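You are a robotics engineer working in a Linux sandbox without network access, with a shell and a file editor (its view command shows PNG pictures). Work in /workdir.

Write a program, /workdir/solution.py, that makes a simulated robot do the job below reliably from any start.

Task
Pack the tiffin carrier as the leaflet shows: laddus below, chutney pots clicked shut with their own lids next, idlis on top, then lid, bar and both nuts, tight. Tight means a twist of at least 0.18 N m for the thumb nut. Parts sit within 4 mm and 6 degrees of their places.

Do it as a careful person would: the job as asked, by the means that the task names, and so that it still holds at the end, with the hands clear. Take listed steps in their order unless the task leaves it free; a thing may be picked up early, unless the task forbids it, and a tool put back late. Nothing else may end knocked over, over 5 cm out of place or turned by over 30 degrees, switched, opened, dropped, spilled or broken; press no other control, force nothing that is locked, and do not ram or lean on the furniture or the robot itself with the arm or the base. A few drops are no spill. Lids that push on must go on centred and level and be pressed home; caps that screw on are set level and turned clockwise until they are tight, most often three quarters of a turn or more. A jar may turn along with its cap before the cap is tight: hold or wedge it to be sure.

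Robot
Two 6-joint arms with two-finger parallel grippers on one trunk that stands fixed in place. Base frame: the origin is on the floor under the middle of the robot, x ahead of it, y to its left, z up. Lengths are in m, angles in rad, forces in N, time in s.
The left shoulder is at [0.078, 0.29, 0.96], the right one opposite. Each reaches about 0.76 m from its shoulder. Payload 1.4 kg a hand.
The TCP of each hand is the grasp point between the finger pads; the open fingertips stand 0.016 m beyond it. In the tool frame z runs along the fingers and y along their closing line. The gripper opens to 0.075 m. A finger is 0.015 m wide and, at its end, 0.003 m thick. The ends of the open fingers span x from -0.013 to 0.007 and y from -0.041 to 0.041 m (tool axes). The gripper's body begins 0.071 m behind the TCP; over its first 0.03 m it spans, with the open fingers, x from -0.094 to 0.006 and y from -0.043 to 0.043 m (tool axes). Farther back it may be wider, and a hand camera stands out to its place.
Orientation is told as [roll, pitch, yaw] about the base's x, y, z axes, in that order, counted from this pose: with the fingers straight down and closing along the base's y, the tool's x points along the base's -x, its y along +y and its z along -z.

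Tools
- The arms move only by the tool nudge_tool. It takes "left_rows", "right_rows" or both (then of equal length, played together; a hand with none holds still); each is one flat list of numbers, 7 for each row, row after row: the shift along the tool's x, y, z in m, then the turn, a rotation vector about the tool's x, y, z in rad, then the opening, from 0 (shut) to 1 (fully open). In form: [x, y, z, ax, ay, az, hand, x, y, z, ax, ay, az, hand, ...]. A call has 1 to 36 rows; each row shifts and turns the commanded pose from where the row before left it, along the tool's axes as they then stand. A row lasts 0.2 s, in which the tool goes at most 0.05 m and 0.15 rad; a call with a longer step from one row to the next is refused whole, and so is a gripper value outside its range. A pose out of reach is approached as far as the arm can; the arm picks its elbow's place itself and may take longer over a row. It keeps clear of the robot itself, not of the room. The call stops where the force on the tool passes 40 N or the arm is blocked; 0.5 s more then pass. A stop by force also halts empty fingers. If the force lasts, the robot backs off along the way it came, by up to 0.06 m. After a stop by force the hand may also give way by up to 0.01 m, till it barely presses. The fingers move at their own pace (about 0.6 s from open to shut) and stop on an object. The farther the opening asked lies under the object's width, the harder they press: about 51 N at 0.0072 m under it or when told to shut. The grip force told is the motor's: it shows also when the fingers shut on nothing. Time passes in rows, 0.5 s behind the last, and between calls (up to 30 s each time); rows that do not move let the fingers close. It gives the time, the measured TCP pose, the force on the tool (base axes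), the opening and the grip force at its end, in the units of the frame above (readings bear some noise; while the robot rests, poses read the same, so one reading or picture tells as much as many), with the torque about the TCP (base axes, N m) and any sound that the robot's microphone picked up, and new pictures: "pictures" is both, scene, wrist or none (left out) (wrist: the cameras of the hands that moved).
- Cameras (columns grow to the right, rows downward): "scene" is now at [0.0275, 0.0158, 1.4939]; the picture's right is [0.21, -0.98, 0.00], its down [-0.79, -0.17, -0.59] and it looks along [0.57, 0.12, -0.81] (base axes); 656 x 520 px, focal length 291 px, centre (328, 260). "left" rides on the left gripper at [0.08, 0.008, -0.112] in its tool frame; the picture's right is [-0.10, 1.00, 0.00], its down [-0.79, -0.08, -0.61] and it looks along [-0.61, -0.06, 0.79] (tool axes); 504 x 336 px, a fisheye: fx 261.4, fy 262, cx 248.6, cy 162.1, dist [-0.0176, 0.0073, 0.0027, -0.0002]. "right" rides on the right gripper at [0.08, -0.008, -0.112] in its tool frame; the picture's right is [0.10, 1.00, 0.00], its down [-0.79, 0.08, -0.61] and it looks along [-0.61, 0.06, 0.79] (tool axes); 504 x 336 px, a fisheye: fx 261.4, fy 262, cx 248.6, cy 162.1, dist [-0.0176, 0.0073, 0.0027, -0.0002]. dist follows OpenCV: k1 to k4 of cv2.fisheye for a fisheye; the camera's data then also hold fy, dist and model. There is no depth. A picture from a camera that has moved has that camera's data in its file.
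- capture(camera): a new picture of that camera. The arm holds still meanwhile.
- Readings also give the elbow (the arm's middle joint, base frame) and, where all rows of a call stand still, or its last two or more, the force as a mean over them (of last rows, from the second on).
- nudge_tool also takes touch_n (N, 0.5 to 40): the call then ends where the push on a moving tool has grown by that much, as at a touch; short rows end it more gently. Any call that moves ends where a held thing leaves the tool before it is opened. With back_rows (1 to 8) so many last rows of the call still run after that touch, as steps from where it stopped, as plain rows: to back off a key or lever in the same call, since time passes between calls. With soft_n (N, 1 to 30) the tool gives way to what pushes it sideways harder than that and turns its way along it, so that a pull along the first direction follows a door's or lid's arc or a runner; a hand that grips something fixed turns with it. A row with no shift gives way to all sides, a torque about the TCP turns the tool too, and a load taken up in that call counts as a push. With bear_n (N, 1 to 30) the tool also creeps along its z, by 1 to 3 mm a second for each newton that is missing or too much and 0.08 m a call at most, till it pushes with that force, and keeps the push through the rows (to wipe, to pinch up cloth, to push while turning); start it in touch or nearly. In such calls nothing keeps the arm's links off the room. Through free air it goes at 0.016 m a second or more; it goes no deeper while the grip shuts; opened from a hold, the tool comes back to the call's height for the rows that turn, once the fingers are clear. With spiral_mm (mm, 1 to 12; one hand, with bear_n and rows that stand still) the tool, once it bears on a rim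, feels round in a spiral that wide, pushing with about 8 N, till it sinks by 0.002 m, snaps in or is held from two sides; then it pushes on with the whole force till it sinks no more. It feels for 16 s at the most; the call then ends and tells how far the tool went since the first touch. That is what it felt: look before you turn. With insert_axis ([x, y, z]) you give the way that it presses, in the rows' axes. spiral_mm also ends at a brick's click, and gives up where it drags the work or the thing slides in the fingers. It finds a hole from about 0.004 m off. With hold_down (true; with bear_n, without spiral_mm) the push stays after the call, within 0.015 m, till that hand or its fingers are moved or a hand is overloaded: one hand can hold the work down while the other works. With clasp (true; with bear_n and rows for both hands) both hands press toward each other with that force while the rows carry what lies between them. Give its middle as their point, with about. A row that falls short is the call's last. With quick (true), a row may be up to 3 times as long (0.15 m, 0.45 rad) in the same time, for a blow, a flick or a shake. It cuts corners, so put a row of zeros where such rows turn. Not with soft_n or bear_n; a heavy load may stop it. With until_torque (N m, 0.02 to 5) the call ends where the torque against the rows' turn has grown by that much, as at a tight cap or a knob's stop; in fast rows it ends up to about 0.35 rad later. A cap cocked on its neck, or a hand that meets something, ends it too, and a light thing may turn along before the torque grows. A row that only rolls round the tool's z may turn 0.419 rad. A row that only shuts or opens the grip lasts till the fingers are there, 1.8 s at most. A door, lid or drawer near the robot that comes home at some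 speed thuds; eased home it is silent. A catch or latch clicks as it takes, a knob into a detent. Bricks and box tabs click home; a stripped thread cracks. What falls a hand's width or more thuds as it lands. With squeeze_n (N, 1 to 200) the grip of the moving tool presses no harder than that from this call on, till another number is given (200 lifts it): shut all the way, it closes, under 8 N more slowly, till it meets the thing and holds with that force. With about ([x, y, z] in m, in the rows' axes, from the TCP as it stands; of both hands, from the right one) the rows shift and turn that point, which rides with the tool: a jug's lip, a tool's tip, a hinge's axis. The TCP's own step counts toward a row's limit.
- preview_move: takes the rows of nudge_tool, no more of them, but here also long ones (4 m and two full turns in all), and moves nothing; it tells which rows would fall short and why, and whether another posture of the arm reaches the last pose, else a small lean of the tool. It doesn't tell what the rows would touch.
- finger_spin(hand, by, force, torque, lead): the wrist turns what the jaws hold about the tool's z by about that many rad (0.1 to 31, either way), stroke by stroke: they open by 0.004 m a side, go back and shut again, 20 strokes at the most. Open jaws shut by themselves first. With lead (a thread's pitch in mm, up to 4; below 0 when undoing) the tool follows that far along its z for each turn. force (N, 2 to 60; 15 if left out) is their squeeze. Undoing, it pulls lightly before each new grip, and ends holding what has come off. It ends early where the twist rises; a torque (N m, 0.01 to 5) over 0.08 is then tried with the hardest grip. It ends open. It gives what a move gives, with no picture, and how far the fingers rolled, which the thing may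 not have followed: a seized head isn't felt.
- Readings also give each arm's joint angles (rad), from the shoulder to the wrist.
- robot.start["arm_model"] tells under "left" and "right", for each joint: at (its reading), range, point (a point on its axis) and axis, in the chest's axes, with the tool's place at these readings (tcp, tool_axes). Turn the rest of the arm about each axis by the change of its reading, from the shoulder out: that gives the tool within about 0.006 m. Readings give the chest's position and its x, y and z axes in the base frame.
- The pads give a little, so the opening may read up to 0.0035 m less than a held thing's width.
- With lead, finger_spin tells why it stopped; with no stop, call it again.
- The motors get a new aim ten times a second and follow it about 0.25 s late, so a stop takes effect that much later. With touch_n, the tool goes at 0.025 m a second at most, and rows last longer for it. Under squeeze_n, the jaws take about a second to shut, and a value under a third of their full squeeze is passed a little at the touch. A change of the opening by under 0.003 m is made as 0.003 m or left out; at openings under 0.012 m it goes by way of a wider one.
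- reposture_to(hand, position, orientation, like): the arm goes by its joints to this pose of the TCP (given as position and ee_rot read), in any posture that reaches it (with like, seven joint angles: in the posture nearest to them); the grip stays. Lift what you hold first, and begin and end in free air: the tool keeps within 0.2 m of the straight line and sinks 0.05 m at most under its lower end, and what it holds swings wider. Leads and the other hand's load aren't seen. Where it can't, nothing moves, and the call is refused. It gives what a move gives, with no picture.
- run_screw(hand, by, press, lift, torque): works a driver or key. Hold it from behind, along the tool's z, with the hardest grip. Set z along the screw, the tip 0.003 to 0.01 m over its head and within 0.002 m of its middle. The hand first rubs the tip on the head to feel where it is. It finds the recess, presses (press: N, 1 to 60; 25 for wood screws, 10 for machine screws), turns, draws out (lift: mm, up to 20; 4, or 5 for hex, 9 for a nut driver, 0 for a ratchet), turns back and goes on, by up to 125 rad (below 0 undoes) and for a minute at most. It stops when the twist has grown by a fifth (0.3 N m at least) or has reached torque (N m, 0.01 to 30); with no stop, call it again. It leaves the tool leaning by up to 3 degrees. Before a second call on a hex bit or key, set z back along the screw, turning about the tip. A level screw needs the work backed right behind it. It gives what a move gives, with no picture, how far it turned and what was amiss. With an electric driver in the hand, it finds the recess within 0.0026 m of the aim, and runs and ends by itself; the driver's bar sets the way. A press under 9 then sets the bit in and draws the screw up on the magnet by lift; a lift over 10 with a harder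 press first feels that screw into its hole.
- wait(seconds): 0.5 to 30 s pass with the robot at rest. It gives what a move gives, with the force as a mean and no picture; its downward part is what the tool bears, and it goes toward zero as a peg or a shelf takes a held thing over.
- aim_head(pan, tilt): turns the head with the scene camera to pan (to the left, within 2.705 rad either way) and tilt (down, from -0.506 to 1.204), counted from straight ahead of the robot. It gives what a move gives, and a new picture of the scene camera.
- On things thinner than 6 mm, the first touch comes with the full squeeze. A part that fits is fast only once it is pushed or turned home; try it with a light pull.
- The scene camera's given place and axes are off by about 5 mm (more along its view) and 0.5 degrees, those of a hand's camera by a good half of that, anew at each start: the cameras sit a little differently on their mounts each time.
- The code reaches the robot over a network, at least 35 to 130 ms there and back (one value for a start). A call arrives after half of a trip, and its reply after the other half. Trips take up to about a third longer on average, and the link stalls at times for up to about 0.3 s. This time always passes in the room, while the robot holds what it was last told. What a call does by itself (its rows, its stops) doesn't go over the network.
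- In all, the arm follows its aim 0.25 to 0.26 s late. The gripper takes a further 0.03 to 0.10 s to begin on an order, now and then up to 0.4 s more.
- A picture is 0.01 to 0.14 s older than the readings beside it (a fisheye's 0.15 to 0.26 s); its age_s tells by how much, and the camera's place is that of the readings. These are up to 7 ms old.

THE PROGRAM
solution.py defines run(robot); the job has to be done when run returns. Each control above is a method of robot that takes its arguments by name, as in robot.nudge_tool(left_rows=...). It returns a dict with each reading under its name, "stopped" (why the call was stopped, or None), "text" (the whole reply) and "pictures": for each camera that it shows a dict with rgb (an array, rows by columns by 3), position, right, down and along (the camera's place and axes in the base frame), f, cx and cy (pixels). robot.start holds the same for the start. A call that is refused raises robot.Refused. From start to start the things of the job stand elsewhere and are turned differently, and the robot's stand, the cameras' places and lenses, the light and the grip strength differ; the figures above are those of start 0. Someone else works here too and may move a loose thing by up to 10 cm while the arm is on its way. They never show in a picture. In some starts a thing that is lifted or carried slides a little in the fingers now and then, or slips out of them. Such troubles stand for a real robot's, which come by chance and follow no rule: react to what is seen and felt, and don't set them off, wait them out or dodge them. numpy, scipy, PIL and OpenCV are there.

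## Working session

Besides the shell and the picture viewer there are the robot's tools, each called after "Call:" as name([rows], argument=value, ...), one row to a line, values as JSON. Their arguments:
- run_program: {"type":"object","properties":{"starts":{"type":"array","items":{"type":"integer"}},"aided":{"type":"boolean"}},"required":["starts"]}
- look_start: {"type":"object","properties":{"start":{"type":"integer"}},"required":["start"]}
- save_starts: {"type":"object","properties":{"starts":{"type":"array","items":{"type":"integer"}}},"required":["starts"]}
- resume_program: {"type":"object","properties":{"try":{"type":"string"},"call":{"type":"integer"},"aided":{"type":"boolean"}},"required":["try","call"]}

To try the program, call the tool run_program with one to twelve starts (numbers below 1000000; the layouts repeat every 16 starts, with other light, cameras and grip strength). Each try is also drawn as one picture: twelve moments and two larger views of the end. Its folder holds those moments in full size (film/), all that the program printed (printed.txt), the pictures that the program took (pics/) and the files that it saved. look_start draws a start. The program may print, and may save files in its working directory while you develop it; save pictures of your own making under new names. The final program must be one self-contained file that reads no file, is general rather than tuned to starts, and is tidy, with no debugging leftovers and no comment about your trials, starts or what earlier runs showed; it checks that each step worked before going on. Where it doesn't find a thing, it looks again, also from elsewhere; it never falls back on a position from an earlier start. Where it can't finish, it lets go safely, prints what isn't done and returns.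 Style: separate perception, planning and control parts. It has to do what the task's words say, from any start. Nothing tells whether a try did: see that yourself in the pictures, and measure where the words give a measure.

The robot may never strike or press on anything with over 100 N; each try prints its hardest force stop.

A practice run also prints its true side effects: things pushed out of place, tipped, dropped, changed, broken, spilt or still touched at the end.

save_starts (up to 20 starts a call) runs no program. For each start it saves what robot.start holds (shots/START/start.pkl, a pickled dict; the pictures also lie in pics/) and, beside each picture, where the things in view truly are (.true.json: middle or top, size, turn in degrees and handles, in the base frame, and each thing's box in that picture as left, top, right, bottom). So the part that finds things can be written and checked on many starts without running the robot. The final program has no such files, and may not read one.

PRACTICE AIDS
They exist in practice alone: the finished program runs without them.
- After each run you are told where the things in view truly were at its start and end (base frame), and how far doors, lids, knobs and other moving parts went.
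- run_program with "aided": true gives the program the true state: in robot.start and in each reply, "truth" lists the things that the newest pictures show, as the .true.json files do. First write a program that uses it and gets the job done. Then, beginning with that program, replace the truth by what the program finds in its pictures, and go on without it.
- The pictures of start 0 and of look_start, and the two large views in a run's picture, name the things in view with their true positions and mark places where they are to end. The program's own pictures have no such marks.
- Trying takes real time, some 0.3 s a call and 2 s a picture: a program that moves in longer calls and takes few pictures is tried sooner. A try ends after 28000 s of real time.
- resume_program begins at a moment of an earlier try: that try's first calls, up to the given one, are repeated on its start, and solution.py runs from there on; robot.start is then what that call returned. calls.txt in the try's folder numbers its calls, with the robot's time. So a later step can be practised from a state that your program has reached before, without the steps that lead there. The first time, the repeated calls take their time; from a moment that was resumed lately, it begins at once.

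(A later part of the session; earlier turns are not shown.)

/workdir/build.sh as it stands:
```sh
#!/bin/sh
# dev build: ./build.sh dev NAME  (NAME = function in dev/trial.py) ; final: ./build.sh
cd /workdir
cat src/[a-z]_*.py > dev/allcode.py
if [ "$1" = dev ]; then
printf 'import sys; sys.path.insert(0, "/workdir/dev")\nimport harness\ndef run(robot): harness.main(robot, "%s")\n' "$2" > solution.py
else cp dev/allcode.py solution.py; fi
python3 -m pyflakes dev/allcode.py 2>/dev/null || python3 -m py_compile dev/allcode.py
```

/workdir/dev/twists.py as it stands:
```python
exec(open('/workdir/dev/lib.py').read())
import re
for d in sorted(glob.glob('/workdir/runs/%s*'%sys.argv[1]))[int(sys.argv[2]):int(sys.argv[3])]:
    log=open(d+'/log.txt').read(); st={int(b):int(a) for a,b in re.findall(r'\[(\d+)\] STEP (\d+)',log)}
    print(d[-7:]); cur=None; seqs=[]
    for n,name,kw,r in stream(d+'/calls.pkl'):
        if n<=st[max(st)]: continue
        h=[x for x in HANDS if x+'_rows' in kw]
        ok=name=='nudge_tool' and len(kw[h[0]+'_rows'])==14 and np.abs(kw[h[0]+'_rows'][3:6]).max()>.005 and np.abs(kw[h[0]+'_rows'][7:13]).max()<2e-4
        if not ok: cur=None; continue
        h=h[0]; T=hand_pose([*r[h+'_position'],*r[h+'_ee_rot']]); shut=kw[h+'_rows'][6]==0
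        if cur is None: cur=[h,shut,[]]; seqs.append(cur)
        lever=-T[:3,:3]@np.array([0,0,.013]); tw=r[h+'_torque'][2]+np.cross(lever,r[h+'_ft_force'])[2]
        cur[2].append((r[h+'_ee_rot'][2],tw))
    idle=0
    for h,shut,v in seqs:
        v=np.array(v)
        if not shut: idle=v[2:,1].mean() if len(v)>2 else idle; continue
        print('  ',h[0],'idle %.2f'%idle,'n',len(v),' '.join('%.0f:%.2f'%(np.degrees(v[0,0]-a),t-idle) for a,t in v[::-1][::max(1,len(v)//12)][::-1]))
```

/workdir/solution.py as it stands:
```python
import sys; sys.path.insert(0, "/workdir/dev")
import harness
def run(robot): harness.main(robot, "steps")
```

Call:
run_program(starts=[76,78,79,82,84,85,86,88,89,90,93,112], aided=true)

```text
start 76: the program ran to its end; ended at 2094 s after 1051 calls; force stops 0; side effects: none; picture: runs/039_start76/film.png
truly, at the start (base frame, m): tiffin frame middle [0.52, 0.136, 0.831], turned 16.0 degrees; divided tin middle [0.421, 0.415, 0.768], turned -61.0 degrees; pot tin middle [0.598, 0.528, 0.768], turned -51.0 degrees; divided tin middle [0.57, 0.386, 0.768], turned -59.0 degrees; tiffin lid middle [0.449, 0.557, 0.753], turned -53.0 degrees; laddu middle [0.376, -0.079, 0.763], turned -87.0 degrees; idli middle [0.448, -0.076, 0.755], turned -87.0 degrees; laddu middle [0.379, -0.151, 0.763], turned -87.0 degrees; idli middle [0.452, -0.148, 0.755], turned -87.0 degrees; laddu middle [0.383, -0.223, 0.763], turned -87.0 degrees; idli middle [0.456, -0.219, 0.755], turned -87.0 degrees; laddu middle [0.386, -0.295, 0.763], turned -87.0 degrees; idli middle [0.459, -0.291, 0.755], turned -87.0 degrees; chutney pot middle [0.521, -0.072, 0.757], turned -87.0 degrees; chutney pot middle [0.532, -0.288, 0.757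], turned -87.0 degrees; carrying bar middle [0.597, -0.126, 0.772], turned -87.0 degrees
truly, at the end (base frame, m): tiffin frame middle [0.364, 0.064, 0.831], turned -39.0 degrees; divided tin middle [0.364, 0.064, 0.773], turned -40.0 degrees; pot tin middle [0.364, 0.065, 0.818], turned -39.0 degrees; divided tin middle [0.364, 0.065, 0.863], turned -39.0 degrees; tiffin lid middle [0.364, 0.065, 0.893], turned -39.0 degrees; carrying bar middle [0.364, 0.065, 0.919], turned -39.0 degrees; thumb nut middle [0.417, 0.02, 0.916], turned -167.0 degrees; thumb nut middle [0.31, 0.108, 0.916], turned -69.0 degrees; purple parts tray middle [0.491, -0.182, 0.748], turned -87.0 degrees; purple parts tray middle [0.509, 0.472, 0.748], turned -101.0 degrees
ALL DONE
frame [364.  64.] -39.0| tin(0,0,z9,y-1) tin(-1,1,z54,y0) tin(-1,1,z99,y0) lid(-1,1,z144,y0) bar(-1,1,z151,y0) nut(69,-1,z167,y52) nut(-70,0,z167,y-30)
calls 1051 clock 2093.6 real 2353 cpu 93

start 78: the program ran to its end; ended at 1182 s after 509 calls; force stops 0; side effects: none; picture: runs/039_start78/film.png
truly, at the start (base frame, m): tiffin frame middle [0.528, 0.015, 0.831], turned 11.0 degrees; divided tin middle [0.351, 0.227, 0.768], turned -54.0 degrees; pot tin middle [0.512, 0.361, 0.768], turned -44.0 degrees; divided tin middle [0.503, 0.217, 0.768], turned -52.0 degrees; tiffin lid middle [0.361, 0.371, 0.753], turned -46.0 degrees; laddu middle [0.348, -0.142, 0.763], turned -96.0 degrees; idli middle [0.42, -0.149, 0.755], turned -96.0 degrees; laddu middle [0.34, -0.213, 0.763], turned -96.0 degrees; idli middle [0.401, -0.225, 0.755], turned -179.0 degrees; laddu middle [0.333, -0.285, 0.763], turned -96.0 degrees; idli middle [0.391, -0.287, 0.755], turned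 -95.0 degrees; laddu middle [0.325, -0.356, 0.763], turned -96.0 degrees; idli middle [0.398, -0.364, 0.755], turned -96.0 degrees; chutney pot middle [0.493, -0.157, 0.757], turned -96.0 degrees; chutney pot middle [0.471, -0.371, 0.757], turned -96.0 degrees; carrying bar middle [0.56, -0.222, 0.772], turned -96.0 degrees
truly, at the end (base frame, m): tiffin frame middle [0.317, -0.002, 0.831], turned -42.0 degrees; divided tin middle [0.351, 0.227, 0.768], turned -54.0 degrees; pot tin middle [0.316, -0.002, 0.818], turned -42.0 degrees; divided tin middle [0.316, -0.001, 0.773], turned -41.0 degrees; tiffin lid middle [0.361, 0.371, 0.753], turned -46.0 degrees; idli middle [0.42, -0.149, 0.755], turned -96.0 degrees; idli middle [0.401, -0.225, 0.755], turned -179.0 degrees; idli middle [0.391, -0.287, 0.755], turned -95.0 degrees; idli middle [0.398, -0.364, 0.755], turned -96.0 degrees; chutney pot middle [0.296, 0.016, 0.813], turned 147.0 degrees; chutney pot middle [0.336, -0.02, 0.813], turned -33.0 degrees; carrying bar middle [0.56, -0.222, 0.772], turned -96.0 degrees; chutney pot lid middle [0.296, 0.016, 0.827], turned -33.0 degrees; chutney pot lid middle [0.331, -0.067, 0.765], turned 19.0 degrees; thumb nut middle [0.557, -0.337, 0.753], turned -96.0 degrees; thumb nut middle [0.534, -0.385, 0.753], turned -96.0 degrees
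[151] the right hand was stopped: stopped in row 4 (right hand): the held thing left the tool; the commanded pose is now the measured one
[206] the laddu does not sit right
[366] the right hand was stopped: stopped in row 18 (right hand): the held thing left the tool; the commanded pose is now the measured one
[387] the red pot lid is not to be seen
[411] the red pot lid is not to be seen
[435] the red pot lid is not to be seen
[457] the red pot lid is not to be seen
[482] the red pot lid is not to be seen
[506] the red pot lid is not to be seen
GAVE UP at the red pot's lid
frame [317.  -2.] -42.0| tin(-1,-1,z54,y0) tin(-1,0,z9,y1) pot(-28,-1,z60) pot(26,-1,z60) lid(-28,-1,z81) lid(54,-39,z-9,t90)
calls 509 clock 1182.3 real 942 cpu 77

start 79: the program ran to its end; ended at 2069 s after 1030 calls; force stops 0; side effects: none; picture: runs/039_start79/film.png
truly, at the start (base frame, m): tiffin frame middle [0.444, 0.153, 0.831], turned -6.0 degrees; divided tin middle [0.347, 0.382, 0.768], turned -51.0 degrees; pot tin middle [0.501, 0.523, 0.768], turned -41.0 degrees; divided tin middle [0.499, 0.379, 0.768], turned -49.0 degrees; tiffin lid middle [0.349, 0.526, 0.753], turned -43.0 degrees; laddu middle [0.346, -0.035, 0.763], turned -97.0 degrees; idli middle [0.419, -0.045, 0.755], turned -97.0 degrees; laddu middle [0.337, -0.107, 0.763], turned -97.0 degrees; idli middle [0.41, -0.116, 0.755], turned -97.0 degrees; laddu middle [0.328, -0.178, 0.763], turned -97.0 degrees; idli middle [0.401, -0.188, 0.755], turned -97.0 degrees; laddu middle [0.319, -0.25, 0.763], turned -97.0 degrees; idli middle [0.391, -0.259, 0.755], turned -97.0 degrees; chutney pot middle [0.491, -0.054, 0.757], turned -97.0 degrees; chutney pot middle [0.464, -0.268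, 0.757], turned -97.0 degrees; carrying bar middle [0.556, -0.121, 0.772], turned -97.0 degrees
truly, at the end (base frame, m): tiffin frame middle [0.319, 0.105, 0.831], turned -31.0 degrees; divided tin middle [0.32, 0.106, 0.863], turned -32.0 degrees; pot tin middle [0.32, 0.106, 0.818], turned -31.0 degrees; divided tin middle [0.32, 0.106, 0.773], turned -31.0 degrees; tiffin lid middle [0.32, 0.105, 0.893], turned -31.0 degrees; carrying bar middle [0.32, 0.106, 0.919], turned -32.0 degrees; thumb nut middle [0.378, 0.07, 0.916], turned -117.0 degrees; thumb nut middle [0.26, 0.141, 0.916], turned -128.0 degrees; purple parts tray middle [0.442, -0.157, 0.748], turned -97.0 degrees; purple parts tray middle [0.424, 0.452, 0.748], turned -91.0 degrees
[136] the laddu does not sit right
[726] the nut is not to be seen
ALL DONE
frame [319. 105.] -31.0| tin(0,1,z99,y-1) tin(0,1,z54,y0) tin(0,1,z9,y0) lid(1,1,z144,y0) bar(0,1,z151,y-1) nut(69,0,z167,y-86) nut(-69,0,z167,y83)
calls 1030 clock 2069.3 real 2269 cpu 89

start 82: the program ran to its end; ended at 2224 s after 1077 calls; force stops 0; side effects: none; picture: runs/039_start82/film.png
truly, at the start (base frame, m): tiffin frame middle [0.47, 0.076, 0.831], turned 45.0 degrees; divided tin middle [0.424, 0.318, 0.768], turned -50.0 degrees; pot tin middle [0.576, 0.462, 0.768], turned -40.0 degrees; divided tin middle [0.576, 0.318, 0.768], turned -48.0 degrees; tiffin lid middle [0.424, 0.462, 0.753], turned -42.0 degrees; laddu middle [0.382, -0.149, 0.763], turned -81.0 degrees; idli middle [0.454, -0.137, 0.755], turned -81.0 degrees; laddu middle [0.393, -0.22, 0.763], turned -81.0 degrees; idli middle [0.483, -0.22, 0.755], turned -85.0 degrees; laddu middle [0.405, -0.291, 0.763], turned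 -81.0 degrees; idli middle [0.477, -0.279, 0.755], turned -81.0 degrees; laddu middle [0.417, -0.362, 0.763], turned -81.0 degrees; idli middle [0.489, -0.35, 0.755], turned -81.0 degrees; chutney pot middle [0.526, -0.125, 0.757], turned -81.0 degrees; chutney pot middle [0.561, -0.339, 0.757], turned -81.0 degrees; carrying bar middle [0.607, -0.171, 0.772], turned -81.0 degrees
truly, at the end (base frame, m): tiffin frame middle [0.368, -0.019, 0.831], turned -49.0 degrees; divided tin middle [0.369, -0.02, 0.773], turned -48.0 degrees; pot tin middle [0.369, -0.02, 0.818], turned -48.0 degrees; divided tin middle [0.369, -0.019, 0.863], turned -48.0 degrees; tiffin lid middle [0.369, -0.02, 0.893], turned -49.0 degrees; carrying bar middle [0.369, -0.02, 0.919], turned -49.0 degrees; thumb nut middle [0.414, -0.071, 0.916], turned -160.0 degrees; thumb nut middle [0.323, 0.032, 0.916], turned 32.0 degrees; purple parts tray middle [0.508, -0.238, 0.748], turned -81.0 degrees; purple parts tray middle [0.5, 0.39, 0.748], turned -90.0 degrees
[480] the idli has been moved
ALL DONE
frame [368. -19.] -49.0| tin(1,0,z9,y1) tin(1,0,z54,y1) tin(1,1,z99,y1) lid(1,0,z144,y0) bar(1,0,z151,y0) nut(69,1,z167,y69) nut(-68,-1,z167,y81)
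calls 1077 clock 2223.6 real 2460 cpu 116

start 84: the program ran to its end; ended at 2070 s after 997 calls; force stops 0; side effects: none; picture: runs/039_start84/film.png
truly, at the start (base frame, m): tiffin frame middle [0.505, 0.0, 0.831], turned -128.0 degrees; divided tin middle [0.451, 0.237, 0.768], turned -42.0 degrees; pot tin middle [0.582, 0.4, 0.768], turned -32.0 degrees; divided tin middle [0.602, 0.258, 0.768], turned -40.0 degrees; tiffin lid middle [0.431, 0.379, 0.753], turned -34.0 degrees; laddu middle [0.395, -0.169, 0.763], turned -96.0 degrees; idli middle [0.467, -0.177, 0.755], turned -96.0 degrees; laddu middle [0.388, -0.241, 0.763], turned -96.0 degrees; idli middle [0.445, -0.248, 0.755], turned 40.0 degrees; laddu middle [0.381, -0.313, 0.763], turned -96.0 degrees; idli middle [0.453, -0.32, 0.755], turned -96.0 degrees; laddu middle [0.373, -0.384, 0.763], turned -96.0 degrees; idli middle [0.446, -0.392, 0.755], turned -96.0 degrees; chutney pot middle [0.54, -0.184, 0.757], turned -96.0 degrees; chutney pot middle [0.519, -0.399, 0.757], turned -96.0 degrees; carrying bar middle [0.607, -0.249, 0.772], turned -96.0 degrees
truly, at the end (base frame, m): tiffin frame middle [0.368, -0.032, 0.831], turned 129.0 degrees; divided tin middle [0.368, -0.031, 0.773], turned -51.0 degrees; pot tin middle [0.368, -0.032, 0.818], turned -51.0 degrees; divided tin middle [0.368, -0.031, 0.863], turned -51.0 degrees; tiffin lid middle [0.368, -0.032, 0.893], turned -52.0 degrees; carrying bar middle [0.368, -0.032, 0.919], turned -52.0 degrees; thumb nut middle [0.411, -0.086, 0.916], turned -140.0 degrees; thumb nut middle [0.325, 0.022, 0.916], turned -101.0 degrees; purple parts tray middle [0.494, -0.288, 0.748], turned -96.0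 degrees
[145] the laddu does not sit right
[169] the laddu does not sit right
ALL DONE
frame [368. -32.] 129.0| tin(1,-1,z9,y0) tin(0,0,z54,y0) tin(1,-1,z99,y0) lid(0,0,z144,y-1) bar(0,0,z151,y-1) nut(-69,1,z167,y-89) nut(69,-1,z167,y-50)
calls 997 clock 2070.0 real 2271 cpu 109

start 85: the program ran to its end; ended at 2102 s after 1047 calls; force stops 0; side effects: none; picture: runs/039_start85/film.png
truly, at the start (base frame, m): tiffin frame middle [0.497, 0.016, 0.831], turned 149.0 degrees; divided tin middle [0.414, 0.25, 0.768], turned -54.0 degrees; pot tin middle [0.576, 0.382, 0.768], turned -44.0 degrees; divided tin middle [0.565, 0.239, 0.768], turned -52.0 degrees; tiffin lid middle [0.424, 0.393, 0.753], turned -46.0 degrees; laddu middle [0.375, -0.194, 0.763], turned -80.0 degrees; idli middle [0.447, -0.182, 0.755], turned -80.0 degrees; laddu middle [0.388, -0.265, 0.763], turned -80.0 degrees; idli middle [0.463, -0.24, 0.755], turned 15.0 degrees; laddu middle [0.4, -0.336, 0.763], turned -80.0 degrees; idli middle [0.457, -0.317, 0.755], turned 105.0 degrees; laddu middle [0.412, -0.407, 0.763], turned -80.0 degrees; idli middle [0.484, -0.395, 0.755], turned -80.0 degrees; chutney pot middle [0.519, -0.17, 0.757], turned -80.0 degrees; chutney pot middle [0.556, -0.382, 0.757], turned -80.0 degrees; carrying bar middle [0.601, -0.214, 0.772], turned -80.0 degrees
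truly, at the end (base frame, m): tiffin frame middle [0.369, -0.056, 0.831], turned 130.0 degrees; divided tin middle [0.369, -0.055, 0.773], turned -50.0 degrees; pot tin middle [0.37, -0.055, 0.818], turned -50.0 degrees; divided tin middle [0.37, -0.055, 0.863], turned -50.0 degrees; tiffin lid middle [0.37, -0.055, 0.893], turned -50.0 degrees; carrying bar middle [0.37, -0.055, 0.919], turned -50.0 degrees; thumb nut middle [0.325, -0.003, 0.916], turned -69.0 degrees; thumb nut middle [0.414, -0.108, 0.916], turned -57.0 degrees; purple parts tray middle [0.502, -0.282, 0.748], turned -80.0 degrees
[138] the laddu does not sit right
[160] the laddu does not sit right
[180] the laddu does not sit right
ALL DONE
frame [369. -56.] 130.0| tin(1,-1,z9,y0) tin(0,-1,z54,y0) tin(0,-1,z99,y0) lid(0,-1,z144,y0) bar(0,-1,z151,y0) nut(69,-0,z167,y-19) nut(-69,-1,z167,y-7)
calls 1047 clock 2101.8 real 2427 cpu 112

start 86: the program ran to its end; ended at 2356 s after 1164 calls; force stops 0; side effects: none; picture: runs/039_start86/film.png
truly, at the start (base frame, m): tiffin frame middle [0.538, -0.036, 0.831], turned 34.0 degrees; divided tin middle [0.464, 0.215, 0.768], turned -58.0 degrees; pot tin middle [0.634, 0.337, 0.768], turned -48.0 degrees; divided tin middle [0.615, 0.195, 0.768], turned -56.0 degrees; tiffin lid middle [0.484, 0.358, 0.753], turned -50.0 degrees; laddu middle [0.426, -0.229, 0.763], turned -86.0 degrees; idli middle [0.499, -0.223, 0.755], turned -86.0 degrees; laddu middle [0.431, -0.301, 0.763], turned -86.0 degrees; idli middle [0.504, -0.295, 0.755], turned -86.0 degrees; laddu middle [0.436, -0.372, 0.763], turned -86.0 degrees; idli middle [0.498, -0.353, 0.755], turned 90.0 degrees; laddu middle [0.441, -0.444, 0.763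], turned -86.0 degrees; idli middle [0.514, -0.439, 0.755], turned -86.0 degrees; chutney pot middle [0.572, -0.218, 0.757], turned -86.0 degrees; chutney pot middle [0.587, -0.434, 0.757], turned -86.0 degrees; carrying bar middle [0.649, -0.271, 0.772], turned -86.0 degrees
truly, at the end (base frame, m): tiffin frame middle [0.409, -0.06, 0.831], turned -57.0 degrees; divided tin middle [0.409, -0.06, 0.773], turned -57.0 degrees; pot tin middle [0.409, -0.06, 0.818], turned -57.0 degrees; divided tin middle [0.409, -0.06, 0.863], turned -57.0 degrees; tiffin lid middle [0.409, -0.061, 0.893], turned -57.0 degrees; carrying bar middle [0.409, -0.06, 0.919], turned -57.0 degrees; thumb nut middle [0.446, -0.118, 0.916], turned -178.0 degrees; thumb nut middle [0.371, -0.003, 0.916], turned -19.0 degrees; purple parts tray middle [0.543, -0.328, 0.748], turned -86.0 degrees
[281] the green pot does not go all the way down
[292] the green pot does not go all the way down
[594] the lid does not go onto the rods
ALL DONE
frame [409. -60.] -57.0| tin(0,0,z9,y0) tin(0,0,z54,y0) tin(0,0,z99,y0) lid(1,-1,z144,y0) bar(0,0,z151,y0) nut(69,-1,z167,y59) nut(-69,-1,z167,y38)
calls 1164 clock 2356.0 real 2607 cpu 127

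start 88: the program ran to its end; ended at 1949 s after 931 calls; force stops 0; side effects: none; picture: runs/039_start88/film.png
truly, at the start (base frame, m): tiffin frame middle [0.57, 0.011, 0.831], turned -111.0 degrees; divided tin middle [0.441, 0.267, 0.768], turned -52.0 degrees; pot tin middle [0.597, 0.406, 0.768], turned -42.0 degrees; divided tin middle [0.593, 0.262, 0.768], turned -50.0 degrees; tiffin lid middle [0.445, 0.411, 0.753], turned -44.0 degrees; laddu middle [0.41, -0.155, 0.763], turned -95.0 degrees; idli middle [0.482, -0.161, 0.755], turned -95.0 degrees; laddu middle [0.404, -0.227, 0.763], turned -95.0 degrees; idli middle [0.476, -0.233, 0.755], turned -95.0 degrees; laddu middle [0.398, -0.298, 0.763], turned -95.0 degrees; idli middle [0.47, -0.305, 0.755], turned -95.0 degrees; laddu middle [0.391, -0.37, 0.763], turned -95.0 degrees; idli middle [0.464, -0.376, 0.755], turned -95.0 degrees; chutney pot middle [0.555, -0.167, 0.757], turned -95.0 degrees; chutney pot middle [0.537, -0.382, 0.757], turned -95.0 degrees; carrying bar middle [0.623, -0.231, 0.772], turned -95.0 degrees
truly, at the end (base frame, m): tiffin frame middle [0.37, -0.023, 0.831], turned -49.0 degrees; divided tin middle [0.369, -0.022, 0.773], turned -49.0 degrees; pot tin middle [0.37, -0.022, 0.818], turned -49.0 degrees; divided tin middle [0.37, -0.022, 0.863], turned -49.0 degrees; tiffin lid middle [0.37, -0.022, 0.893], turned -49.0 degrees; carrying bar middle [0.37, -0.022, 0.919], turned -49.0 degrees; thumb nut middle [0.324, 0.029, 0.916], turned -62.0 degrees; thumb nut middle [0.415, -0.074, 0.916], turned -177.0 degrees; purple parts tray middle [0.51, -0.272, 0.748], turned -95.0 degrees
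ALL DONE
frame [370. -23.] -49.0| tin(-1,-0,z9,y0) tin(-1,1,z54,y0) tin(-1,1,z99,y0) lid(-1,1,z144,y0) bar(-1,1,z151,y0) nut(-69,-1,z167,y-13) nut(68,1,z167,y52)
calls 931 clock 1949.1 real 2125 cpu 101

start 89: the program ran to its end; ended at 2073 s after 1009 calls; force stops 0; side effects: none; picture: runs/039_start89/film.png
truly, at the start (base frame, m): tiffin frame middle [0.498, 0.151, 0.831], turned 89.0 degrees; divided tin middle [0.368, 0.382, 0.768], turned -52.0 degrees; pot tin middle [0.526, 0.519, 0.768], turned -42.0 degrees; divided tin middle [0.52, 0.375, 0.768], turned -50.0 degrees; tiffin lid middle [0.374, 0.526, 0.753], turned -44.0 degrees; laddu middle [0.324, -0.063, 0.763], turned -89.0 degrees; idli middle [0.397, -0.061, 0.755], turned -89.0 degrees; laddu middle [0.325, -0.135, 0.763], turned -89.0 degrees; idli middle [0.398, -0.133, 0.755], turned -89.0 degrees; laddu middle [0.327, -0.207, 0.763], turned -89.0 degrees; idli middle [0.4, -0.205, 0.755], turned -89.0 degrees; laddu middle [0.329, -0.279, 0.763], turned -89.0 degrees; idli middle [0.402, -0.277, 0.755], turned -89.0 degrees; chutney pot middle [0.47, -0.06, 0.757], turned -89.0 degrees; chutney pot middle [0.475, -0.276, 0.757], turned -89.0 degrees; carrying bar middle [0.544, -0.116, 0.772], turned -89.0 degrees
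truly, at the end (base frame, m): tiffin frame middle [0.324, 0.064, 0.831], turned -36.0 degrees; divided tin middle [0.323, 0.064, 0.773], turned -36.0 degrees; pot tin middle [0.324, 0.064, 0.818], turned -36.0 degrees; divided tin middle [0.324, 0.064, 0.863], turned -36.0 degrees; tiffin lid middle [0.324, 0.064, 0.893], turned -36.0 degrees; carrying bar middle [0.324, 0.064, 0.919], turned -36.0 degrees; thumb nut middle [0.268, 0.104, 0.916], turned -19.0 degrees; thumb nut middle [0.379, 0.023, 0.916], turned 154.0 degrees; purple parts tray middle [0.436, -0.168, 0.748], turned -89.0 degrees; purple parts tray middle [0.447, 0.451, 0.748], turned -92.0 degrees
[441] the idli does not get to its place
ALL DONE
frame [324.  64.] -36.0| tin(-1,-1,z9,y0) tin(0,0,z54,y0) tin(0,0,z99,y0) lid(0,0,z144,y0) bar(0,0,z151,y0) nut(-69,-1,z167,y17) nut(69,-1,z167,y10)
calls 1009 clock 2072.9 real 2349 cpu 88

start 90: the program ran to its end; ended at 2064 s after 986 calls; force stops 0; side effects: none; picture: runs/039_start90/film.png
truly, at the start (base frame, m): tiffin frame middle [0.431, 0.107, 0.831], turned -62.0 degrees; divided tin middle [0.387, 0.318, 0.768], turned -49.0 degrees; pot tin middle [0.536, 0.466, 0.768], turned -39.0 degrees; divided tin middle [0.539, 0.322, 0.768], turned -47.0 degrees; tiffin lid middle [0.384, 0.462, 0.753], turned -41.0 degrees; laddu middle [0.335, -0.106, 0.763], turned -86.0 degrees; idli middle [0.408, -0.1, 0.755], turned -86.0 degrees; laddu middle [0.34, -0.178, 0.763], turned -86.0 degrees; idli middle [0.407, -0.189, 0.755], turned -20.0 degrees; laddu middle [0.345, -0.249, 0.763], turned -86.0 degrees; idli middle [0.418, -0.244, 0.755], turned -86.0 degrees; laddu middle [0.351, -0.321, 0.763], turned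 -86.0 degrees; idli middle [0.423, -0.316, 0.755], turned -86.0 degrees; chutney pot middle [0.48, -0.095, 0.757], turned -86.0 degrees; chutney pot middle [0.496, -0.31, 0.757], turned -86.0 degrees; carrying bar middle [0.557, -0.148, 0.772], turned -86.0 degrees
truly, at the end (base frame, m): tiffin frame middle [0.316, 0.032, 0.831], turned -37.0 degrees; divided tin middle [0.316, 0.033, 0.773], turned -37.0 degrees; pot tin middle [0.316, 0.032, 0.818], turned -37.0 degrees; divided tin middle [0.317, 0.033, 0.863], turned -37.0 degrees; tiffin lid middle [0.317, 0.032, 0.893], turned -37.0 degrees; carrying bar middle [0.317, 0.032, 0.919], turned -38.0 degrees; thumb nut middle [0.261, 0.074, 0.916], turned -67.0 degrees; thumb nut middle [0.371, -0.01, 0.916], turned -168.0 degrees; purple parts tray middle [0.452, -0.205, 0.748], turned -86.0 degrees; purple parts tray middle [0.461, 0.392, 0.748], turned -89.0 degrees
[138] the laddu does not sit right
ALL DONE
frame [316.  32.] -37.0| tin(-1,1,z9,y0) tin(0,0,z54,y0) tin(0,1,z99,y0) lid(1,1,z144,y0) bar(1,1,z151,y-1) nut(-69,0,z167,y-30) nut(69,-0,z167,y49)
calls 986 clock 2063.6 real 2230 cpu 97

start 93: the program ran to its end; ended at 1967 s after 977 calls; force stops 0; side effects: none; picture: runs/039_start93/film.png
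truly, at the start (base frame, m): tiffin frame middle [0.445, 0.164, 0.831], turned 53.0 degrees; divided tin middle [0.364, 0.404, 0.768], turned -52.0 degrees; pot tin middle [0.521, 0.543, 0.768], turned -42.0 degrees; divided tin middle [0.516, 0.399, 0.768], turned -50.0 degrees; tiffin lid middle [0.369, 0.548, 0.753], turned -44.0 degrees; laddu middle [0.358, -0.015, 0.763], turned -90.0 degrees; idli middle [0.431, -0.014, 0.755], turned -90.0 degrees; laddu middle [0.358, -0.087, 0.763], turned -90.0 degrees; idli middle [0.431, -0.086, 0.755], turned -90.0 degrees; laddu middle [0.358, -0.159, 0.763], turned -90.0 degrees; idli middle [0.431, -0.158, 0.755], turned -90.0 degrees; laddu middle [0.359, -0.231, 0.763], turned -90.0 degrees; idli middle [0.432, -0.23, 0.755], turned -90.0 degrees; chutney pot middle [0.504, -0.014, 0.757], turned -90.0 degrees; chutney pot middle [0.505, -0.23, 0.757], turned -90.0 degrees; carrying bar middle [0.577, -0.072, 0.772], turned -90.0 degrees
truly, at the end (base frame, m): tiffin frame middle [0.322, 0.12, 0.831], turned -33.0 degrees; divided tin middle [0.322, 0.121, 0.773], turned -33.0 degrees; pot tin middle [0.322, 0.12, 0.818], turned -33.0 degrees; divided tin middle [0.322, 0.12, 0.863], turned -33.0 degrees; tiffin lid middle [0.322, 0.12, 0.893], turned -33.0 degrees; carrying bar middle [0.321, 0.12, 0.919], turned -34.0 degrees; thumb nut middle [0.264, 0.158, 0.916], turned -21.0 degrees; thumb nut middle [0.38, 0.082, 0.916], turned 155.0 degrees; purple parts tray middle [0.443, 0.474, 0.748], turned -92.0 degrees; purple parts tray middle [0.468, -0.122, 0.748], turned -90.0 degrees
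ALL DONE
frame [322. 120.] -33.0| tin(-1,1,z9,y0) tin(-0,0,z54,y0) tin(-0,0,z99,y0) lid(-0,0,z144,y0) bar(-1,-1,z151,y-1) nut(-69,0,z167,y12) nut(69,-0,z167,y8)
calls 977 clock 1966.8 real 2243 cpu 92

start 112: the program ran to its end; ended at 2385 s after 1187 calls; force stops 0; side effects: none; picture: runs/039_start112/film.png
truly, at the start (base frame, m): tiffin frame middle [0.545, 0.167, 0.831], turned -90.0 degrees; divided tin middle [0.475, 0.415, 0.768], turned -49.0 degrees; pot tin middle [0.625, 0.561, 0.768], turned -39.0 degrees; divided tin middle [0.627, 0.417, 0.768], turned -47.0 degrees; tiffin lid middle [0.473, 0.559, 0.753], turned -41.0 degrees; laddu middle [0.437, -0.033, 0.763], turned -95.0 degrees; idli middle [0.51, -0.04, 0.755], turned -95.0 degrees; laddu middle [0.431, -0.105, 0.763], turned -95.0 degrees; idli middle [0.503, -0.111, 0.755], turned -95.0 degrees; laddu middle [0.424, -0.176, 0.763], turned -95.0 degrees; idli middle [0.497, -0.183, 0.755], turned -95.0 degrees; laddu middle [0.418, -0.248, 0.763], turned -95.0 degrees; idli middle [0.49, -0.255, 0.755], turned -95.0 degrees; chutney pot middle [0.583, -0.046, 0.757], turned -95.0 degrees; chutney pot middle [0.563, -0.261, 0.757], turned -95.0 degrees; carrying bar middle [0.65, -0.11, 0.772], turned -95.0 degrees
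truly, at the end (base frame, m): tiffin frame middle [0.412, 0.103, 0.831], turned -37.0 degrees; divided tin middle [0.412, 0.102, 0.773], turned -38.0 degrees; pot tin middle [0.411, 0.102, 0.818], turned -37.0 degrees; divided tin middle [0.411, 0.102, 0.863], turned -37.0 degrees; tiffin lid middle [0.412, 0.102, 0.893], turned -37.0 degrees; carrying bar middle [0.411, 0.104, 0.919], turned -37.0 degrees; thumb nut middle [0.357, 0.145, 0.916], turned -130.0 degrees; thumb nut middle [0.467, 0.061, 0.916], turned -111.0 degrees; purple parts tray middle [0.537, -0.15, 0.748], turned -95.0 degrees
[1144] the nut is not to be seen
ALL DONE
frame [412. 103.] -37.0| tin(1,-1,z9,y-1) tin(-0,-1,z54,y0) tin(-0,-1,z99,y0) lid(1,-1,z144,y0) bar(-1,0,z151,y0) nut(-69,0,z167,y87) nut(69,-0,z167,y-74)
calls 1187 clock 2385.2 real 2637 cpu 100
```

```bash
cd /workdir && ./build.sh && cmp solution.py dev/sol_v3.py && cmp solution.py runs/038_start70/solution.py && echo restored; export OMP_NUM_THREADS=1 OPENBLAS_NUM_THREADS=1; (timeout 250 python3 dev/foodstat.py 039 > /tmp/f.txt 2>&1 & timeout 250 python3 dev/twists.py 039 0 12 > /tmp/t.txt 2>&1; wait); cat /tmp/f.txt; cut -c1-230 /tmp/t.txt | head -60; sed -n '/^\[35[0-9]\]/,/^\[369\]/p' runs/039_start78/log.txt | cut -c1-200 | head -50
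```

```text
restored
laddu own 44 true mean [-0.07 -0.01] sd [0.94 1.19] >3: 2 >4: 2 tilt>6: 3 est-true mean [-0.06  0.22] sd [0.68 0.84]
laddu four 44 true mean [0.36 0.05] sd [1.04 1.23] >3: 3 >4: 1 tilt>6: 3 est-true mean [-0.31  0.06] sd [0.55 0.57]
laddu bar 44 true mean [0.34 0.18] sd [1.03 1.09] >3: 3 >4: 0 tilt>6: 3
laddu run down 44 true mean [0.5  0.23] sd [0.89 1.24] >3: 3 >4: 1 tilt>6: 3
laddu end 44 true mean [0.25 0.57] sd [1.3  1.45] >3: 6 >4: 2 tilt>6: 6
idli own 44 true mean [-0.11 -0.32] sd [1.   1.25] >3: 1 >4: 0 tilt>6: 0 est-true mean [0.41 0.87] sd [1.34 1.57]
idli four 44 true mean [-0.09 -0.3 ] sd [1.04 1.15] >3: 2 >4: 0 tilt>6: 0 est-true mean [0.43 0.39] sd [1.25 1.45]
idli bar 44 true mean [ 0.07 -0.45] sd [1.08 1.08] >3: 2 >4: 0 tilt>6: 0
idli run down 44 true mean [ 0.   -0.66] sd [0.93 1.25] >3: 2 >4: 0 tilt>6: 0
idli end 44 true mean [ 0.19 -0.43] sd [0.96 1.23] >3: 3 >4: 0 tilt>6: 0
39_start112 l1.4/1.7/2.0 l1.1/1.3/2.5 l1.3/1.1/3.7 l1.0/1.0/4.3 i2.5/1.6/1.7 i0.3/0.3/0.9 i2.3/3.0/2.3 i1.0/1.0/1.7 BAD
039_start76 l1.4/1.4/0.9 l0.7/0.7/2.5 l1.7/1.7/1.4 l0.7/0.7/1.9 i0.9/0.9/1.8 i2.1/2.1/0.7 i2.2/2.2/1.8 i1.7/1.7/0.4 
039_start79 l1.2/1.5/1.2 l0.3/0.7/0.3 l1.0/1.2/1.0 l1.1/1.1/1.0 i2.6/2.6/1.5 i0.3/0.3/1.8 i0.3/0.3/1.2 i2.5/2.5/3.4 
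039_start82 l0.3/0.3/0.7 l4.1/4.1/5.3 l0.7/0.7/1.3 l1.1/1.1/2.0 i1.3/0.3/1.7 i1.3/1.3/1.7 i1.3/1.3/2.2 i1.1/1.1/0.3 BAD
039_start84 l1.2/1.6/0.9 l0.9/1.4/1.4 l0.7/0.4/0.9 l1.0/1.0/2.4 i2.8/2.8/3.7 i0.9/0.9/1.9 i3.3/3.3/3.2 i2.6/2.6/1.4 
039_start85 l4.7/3.9/3.7 l1.7/1.1/1.2 l1.5/3.3/3.3 l2.0/2.0/1.9 i1.4/1.1/1.2 i0.3/0.3/0.9 i1.1/1.1/1.4 i1.2/1.2/1.1 
039_start86 l2.5/2.5/0.4 l2.0/2.0/1.8 l0.4/0.4/0.4 l0.6/0.6/1.3 i0.6/0.6/0.8 i2.0/2.0/1.9 i1.1/1.1/0.4 i0.6/0.6/0.6 
039_start88 l1.6/1.3/2.1 l2.7/2.2/1.1 l1.1/2.8/3.2 l1.0/1.0/0.9 i2.3/1.3/2.0 i0.7/0.7/0.3 i1.3/1.3/1.2 i1.1/1.1/0.9 
039_start89 l1.1/1.1/0.4 l1.1/0.4/2.4 l0.6/2.1/1.9 l0.6/0.6/2.1 i1.1/1.1/1.1 i2.0/2.0/2.0 i0.6/0.6/0.6 i1.1/1.1/0.4 
039_start90 l0.8/0.8/2.2 l0.6/1.4/2.0 l0.9/1.7/1.6 l1.7/1.7/1.7 i1.4/1.4/2.0 i2.4/2.4/2.4 i0.6/0.6/0.6 i0.9/0.9/0.8 
039_start93 l1.2/2.1/0.8 l0.3/0.7/1.0 l0.7/0.3/0.4 l0.3/0.3/0.4 i2.4/2.0/1.8 i1.3/1.3/0.4 i2.0/2.0/0.8 i0.3/0.3/1.4 
tart112
   r idle 0.23 n 6 0:0.12 1:0.16 2:0.28 3:0.29 4:0.41 5:0.48
   l idle 0.13 n 19 0:0.11 2:0.06 3:0.09 4:0.14 6:0.15 7:0.10 10:0.13 13:0.19 15:0.19 18:0.22 21:0.22 23:0.26 26:0.26 29:0.28 30:0.28 32:0.29 33:0.29 34:0.32 36:0.35
   r idle 0.21 n 27 0:0.07 3:0.07 6:0.09 10:0.07 15:0.11 20:0.10 26:0.07 31:0.03 36:0.10 41:0.10 47:0.11 52:0.15 57:0.17 62:0.25
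   r idle 0.22 n 6 0:0.27 1:0.23 3:0.25 4:0.29 5:0.33 7:0.32
   l idle 0.12 n 3 0:0.23 1:0.45 2:0.44
start76
   r idle 0.15 n 21 0:0.14 1:0.15 3:0.18 4:0.16 6:0.15 7:0.15 10:0.13 13:0.15 15:0.18 19:0.20 21:0.25 24:0.24 27:0.26 30:0.25 33:0.28 34:0.27 37:0.31 38:0.29 40:0.29 41:0.33 43:0.35
   l idle 0.11 n 23 0:0.14 2:0.16 3:0.20 5:0.19 6:0.18 7:0.23 10:0.19 13:0.25 15:0.28 17:0.21 20:0.21 22:0.23 25:0.30 27:0.22 29:0.27 31:0.28 32:0.26 35:0.27 38:0.22 40:0.28 42:0.28 43:0.32 45:0.34
   r idle 0.14 n 3 0:0.27 0:0.49 2:0.58
start78
start79
   r idle 0.16 n 29 0:0.12 3:0.04 6:0.10 10:0.10 15:0.11 21:0.10 26:0.12 32:0.17 37:0.17 43:0.14 48:0.20 54:0.23 59:0.28 63:0.28 65:0.29
   r idle 0.19 n 9 0:0.17 1:0.16 3:0.16 4:0.17 5:0.17 7:0.22 9:0.29 10:0.31 12:0.34
   l idle 0.14 n 3 0:0.20 1:0.30 3:0.37
start82
   r idle 0.14 n 20 0:0.13 1:0.16 3:0.19 4:0.18 6:0.14 7:0.16 10:0.19 12:0.18 15:0.24 18:0.23 21:0.27 24:0.28 25:0.29 26:0.29 28:0.28 29:0.27 31:0.30 32:0.32 33:0.30 35:0.36
   l idle 0.11 n 16 0:0.23 2:0.23 3:0.21 4:0.20 6:0.23 7:0.26 10:0.29 12:0.22 14:0.29 16:0.27 17:0.31 19:0.27 21:0.29 23:0.34 24:0.30 26:0.32
   r idle 0.11 n 3 0:0.23 1:0.42 2:0.49
start84
   r idle 0.11 n 13 0:0.22 2:0.22 3:0.19 4:0.22 6:0.26 7:0.23 10:0.27 13:0.27 14:0.20 16:0.30 18:0.27 21:0.32 22:0.31
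   l idle 0.10 n 8 0:0.19 2:0.21 3:0.21 4:0.27 6:0.28 8:0.26 10:0.33 12:0.31
start85
   r idle 0.12 n 29 0:0.15 3:0.12 6:0.10 10:0.11 15:0.13 21:0.15 27:0.12 32:0.15 38:0.16 44:0.15 49:0.21 55:0.24 60:0.25 64:0.31 67:0.35
   r idle 0.12 n 6 0:0.20 2:0.21 3:0.21 4:0.23 6:0.32 7:0.32
   l idle 0.10 n 8 0:0.18 1:0.26 3:0.27 4:0.28 6:0.29 7:0.30 8:0.29 10:0.33
start86
   r idle 0.12 n 18 0:0.16 1:0.15 3:0.15 4:0.17 5:0.14 7:0.15 9:0.20 12:0.17 15:0.22 17:0.23 20:0.23 23:0.23 25:0.24 28:0.28 30:0.30 31:0.31 32:0.29 34:0.32
   l idle 0.13 n 20 0:0.12 1:0.22 3:0.21 5:0.20 6:0.17 7:0.20 10:0.24 13:0.24 16:0.25 19:0.27 20:0.27 23:0.26 25:0.34 27:0.25 30:0.28 31:0.28 33:0.31 34:0.33 36:0.30 37:0.35
   r idle 0.14 n 3 0:0.16 0:0.41 2:0.47
start88
   r idle 0.14 n 21 0:0.13 1:0.13 3:0.14 4:0.14 5:0.18 7:0.16 10:0.17 12:0.19 15:0.22 18:0.22 21:0.19 24:0.21 27:0.27 29:0.28 31:0.23 33:0.24 36:0.28 38:0.30 39:0.28 40:0.31 42:0.34
   l idle 0.12 n 4 0:0.25 2:0.31 3:0.29 4:0.36
start89
   r idle 0.13 n 17 0:0.19 1:0.19 3:0.21 4:0.21 6:0.23 7:0.23 10:0.23 13:0.29 14:0.26 17:0.27 18:0.26 21:0.29 22:0.29 23:0.29 25:0.32 26:0.26 29:0.35
   l idle 0.12 n 13 0:0.17 2:0.22 3:0.21 5:0.23 6:0.25 8:0.24 10:0.26 13:0.24 16:0.28 17:0.27 20:0.28 22:0.31 23:0.32
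   r idle 0.15 n 3 0:0.15 0:0.38 2:0.43
start90
   r idle 0.11 n 21 0:0.12 1:0.18 3:0.17 4:0.18 6:0.19 8:0.17 10:0.19 13:0.20 15:0.24 19:0.23 21:0.23 24:0.24 27:0.25 30:0.20 32:0.24 35:0.28 36:0.27 39:0.27 42:0.31 44:0.30 45:0.35
   l idle 0.14 n 6 0:0.20 1:0.34 3:0.29 4:0.29 5:0.32 7:0.33
start93
   r idle 0.20 n 19 0:0.16 2:0.18 3:0.18 4:0.19 6:0.20 8:0.18 10:0.21 13:0.20 16:0.24 19:0.27 22:0.26 25:0.27 27:0.26 30:0.30 32:0.32 33:0.30 35:0.28 36:0.36 38:0.35
   l idle 0.13 n 16 0:0.17 2:0.24 3:0.19 4:0.24 6:0.23 7:0.19 10:0.20 12:0.26 15:0.26 19:0.32 20:0.25 22:0.22 25:0.30 27:0.25 30:0.33 31:0.32
   r idle 0.19 n 8 0:0.23 1:0.31 3:0.26 4:0.20 6:0.22 7:0.24 10:0.36 11:0.43
[350] look r cam 0.3mm 0.08deg tra:100 tra:100 fra:86(0.9,0.2) idl:100 idl:100 idl:100 greC:86(0.8,0.3) red:100 pot:78(1.1,0.4) div:88
[351]   move r 6 [301.   9. 854.] err [-0.2  0.7  1. ] 0.2deg dq [-0. -0. -3.  3. -4.  2.] bend 1.37 F [-2.2, -1.8, -0.1] w 0.7
[352]      pulse [0.  5.1 0.  0.  3.5 2.7] got [-1.9  5.6 -0.5 -0.1  1.8  1.1]
[352]   settle True 1 pulses [ 0.  -0.6 -2.  -2.1 -1.2  1.5] -> [ 0.1 -0.1  0.   2.1 -3.7  3. ]
[353]   move r 3 [302.  10. 848.] err [0.  1.9 1.2] 0.2deg dq [  2.   3. -10.   6.  -1.  -1.] bend 1.37 F [2.0, 1.6, 1.8] w 0.7
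[354]   press 12 False moved [-0.1 -0.2 -0. ] [2.6, 2.8, 0.5]
[355]    >> nudge_tool None ['heard: snap']
[355]   press 20 True moved [ 0.2 -0.5 -0.8] [-2.1, -2.4, -0.2]
[356]   move r 7 [302.  10. 877.] err [0.5 0.9 1.8] 0.5deg dq [ 0. -6.  2. -5. -1.  1.] bend 1.32 F [-0.7, -2.0, -2.2] w 0.7
[357] look r cam 0.3mm 0.09deg tra:100 tra:100 fra:93 idl:100 idl:100 idl:100 greC:86(1.0,0.9) red:95 pot:80 div:83
[357] CHECKPOINT 13
[357] TRUE frame [317.  -2.] -42.0| tin(-1,-1,z54,y0) tin(-1,0,z9,y1) laddu(-23,-22,z14,t1) laddu(-23,24,z14,t2) laddu(19,24,z14,t3) laddu(22,-22,z12,t8) pot(-28,-1,z60) pot(26,-1,z60)
[357] STEP 14 the red pot's lid
[358]   move r 29 [ 486. -236.  797.] err [ 0.3  0.2 -0.8] 0.2deg dq [ 2.  3. -2. -1.  4.  0.] bend 1.26 F [2.8, 0.9, -0.6] w 0.7
[360] look r cam 0.3mm 0.09deg tra:100 fra:86 idl:97 idl:86 idl:100 redC:93 greC:96 bar:88 pot:72
[360]   settle True 0 pulses [-1.   0.2  0.   4.2  2.   0.7] -> [-1.   0.2  0.   4.2  2.   0.7]
[361]   move r 7 [ 486. -236.  763.] err [-0.4  1.3 -0.3] 0.2deg dq [ 2.  2. -3.  3. -1.  3.] bend 1.29 F [-4.1, -0.7, -0.7] w 60.5
[361]   settle True 0 pulses [ 0.3 -0.6 -0.7 -0.9 -3.   1.4] -> [ 0.3 -0.6 -0.7 -0.9 -3.   1.4]
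[362] look r cam 0.2mm 0.04deg tra:97 idl:87 idl:96 redC:100 bar:89 pot:63
[364]   move r 7 [ 486. -235.  797.] err [0.4 0.6 0.6] 0.0deg dq [ 1.  0. -4.  2.  0.  1.] bend 1.25 F [0.0, -0.4, 0.6] w 48.5
[365] look r cam 0.5mm 0.06deg tra:100 fra:76 idl:93 idl:81 idl:100 redC:100(0.1,0.7) greC:96 bar:84 pot:74
[366]    >> nudge_tool stopped in row 18 (right hand): the held thing left the tool; the commanded pose is now the measured one ['heard: thud', 'stopped in row 18 (right hand): the held thing left the
[366] the right hand was stopped: stopped in row 18 (right hand): the held thing left the tool; the commanded pose is now the measured one
[369]   LOCATE red pot lid
```

View /workdir/runs/039_start78/film.png

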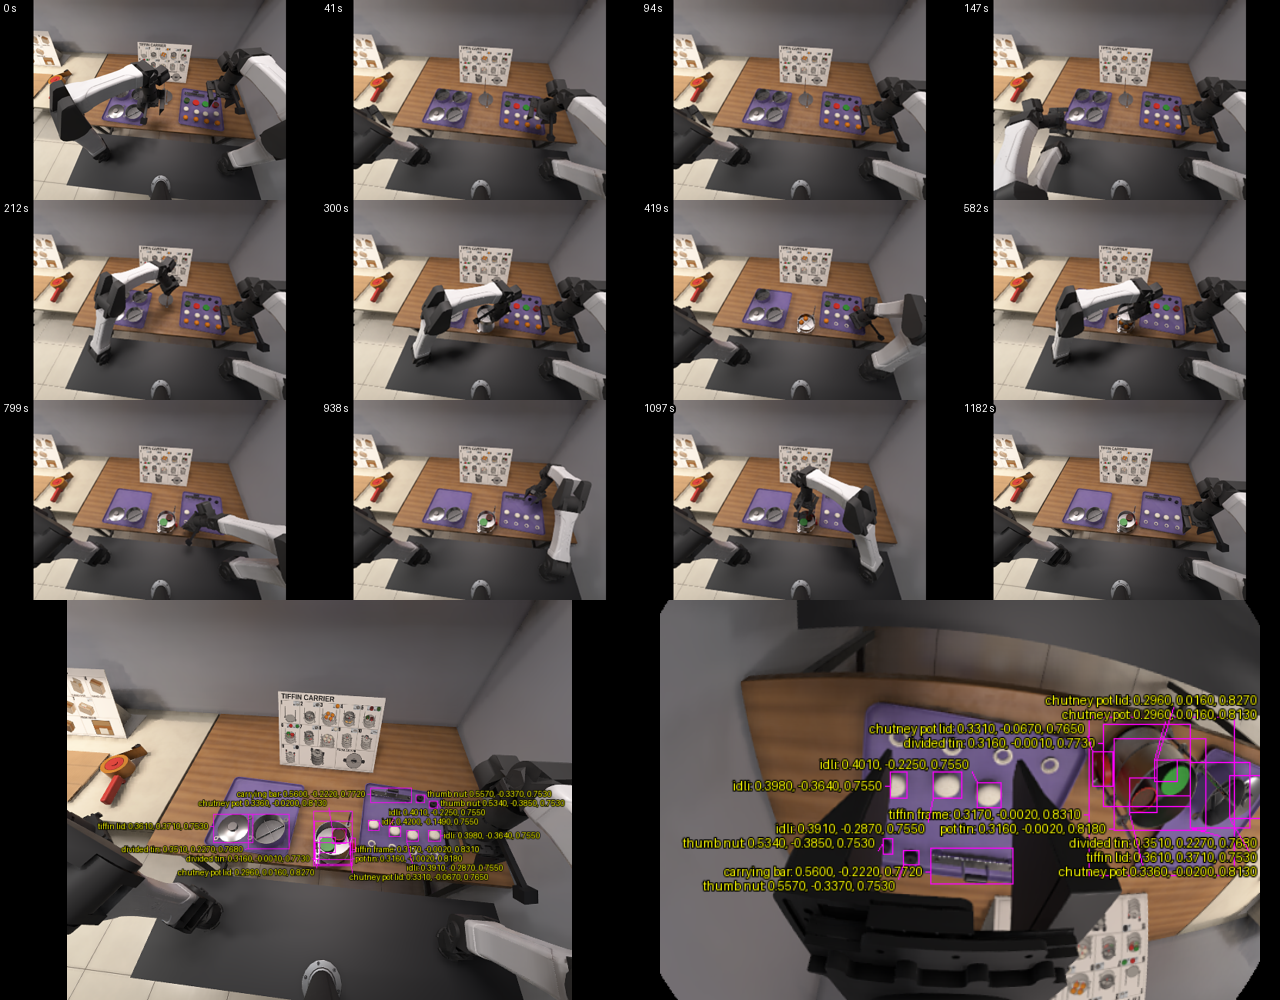

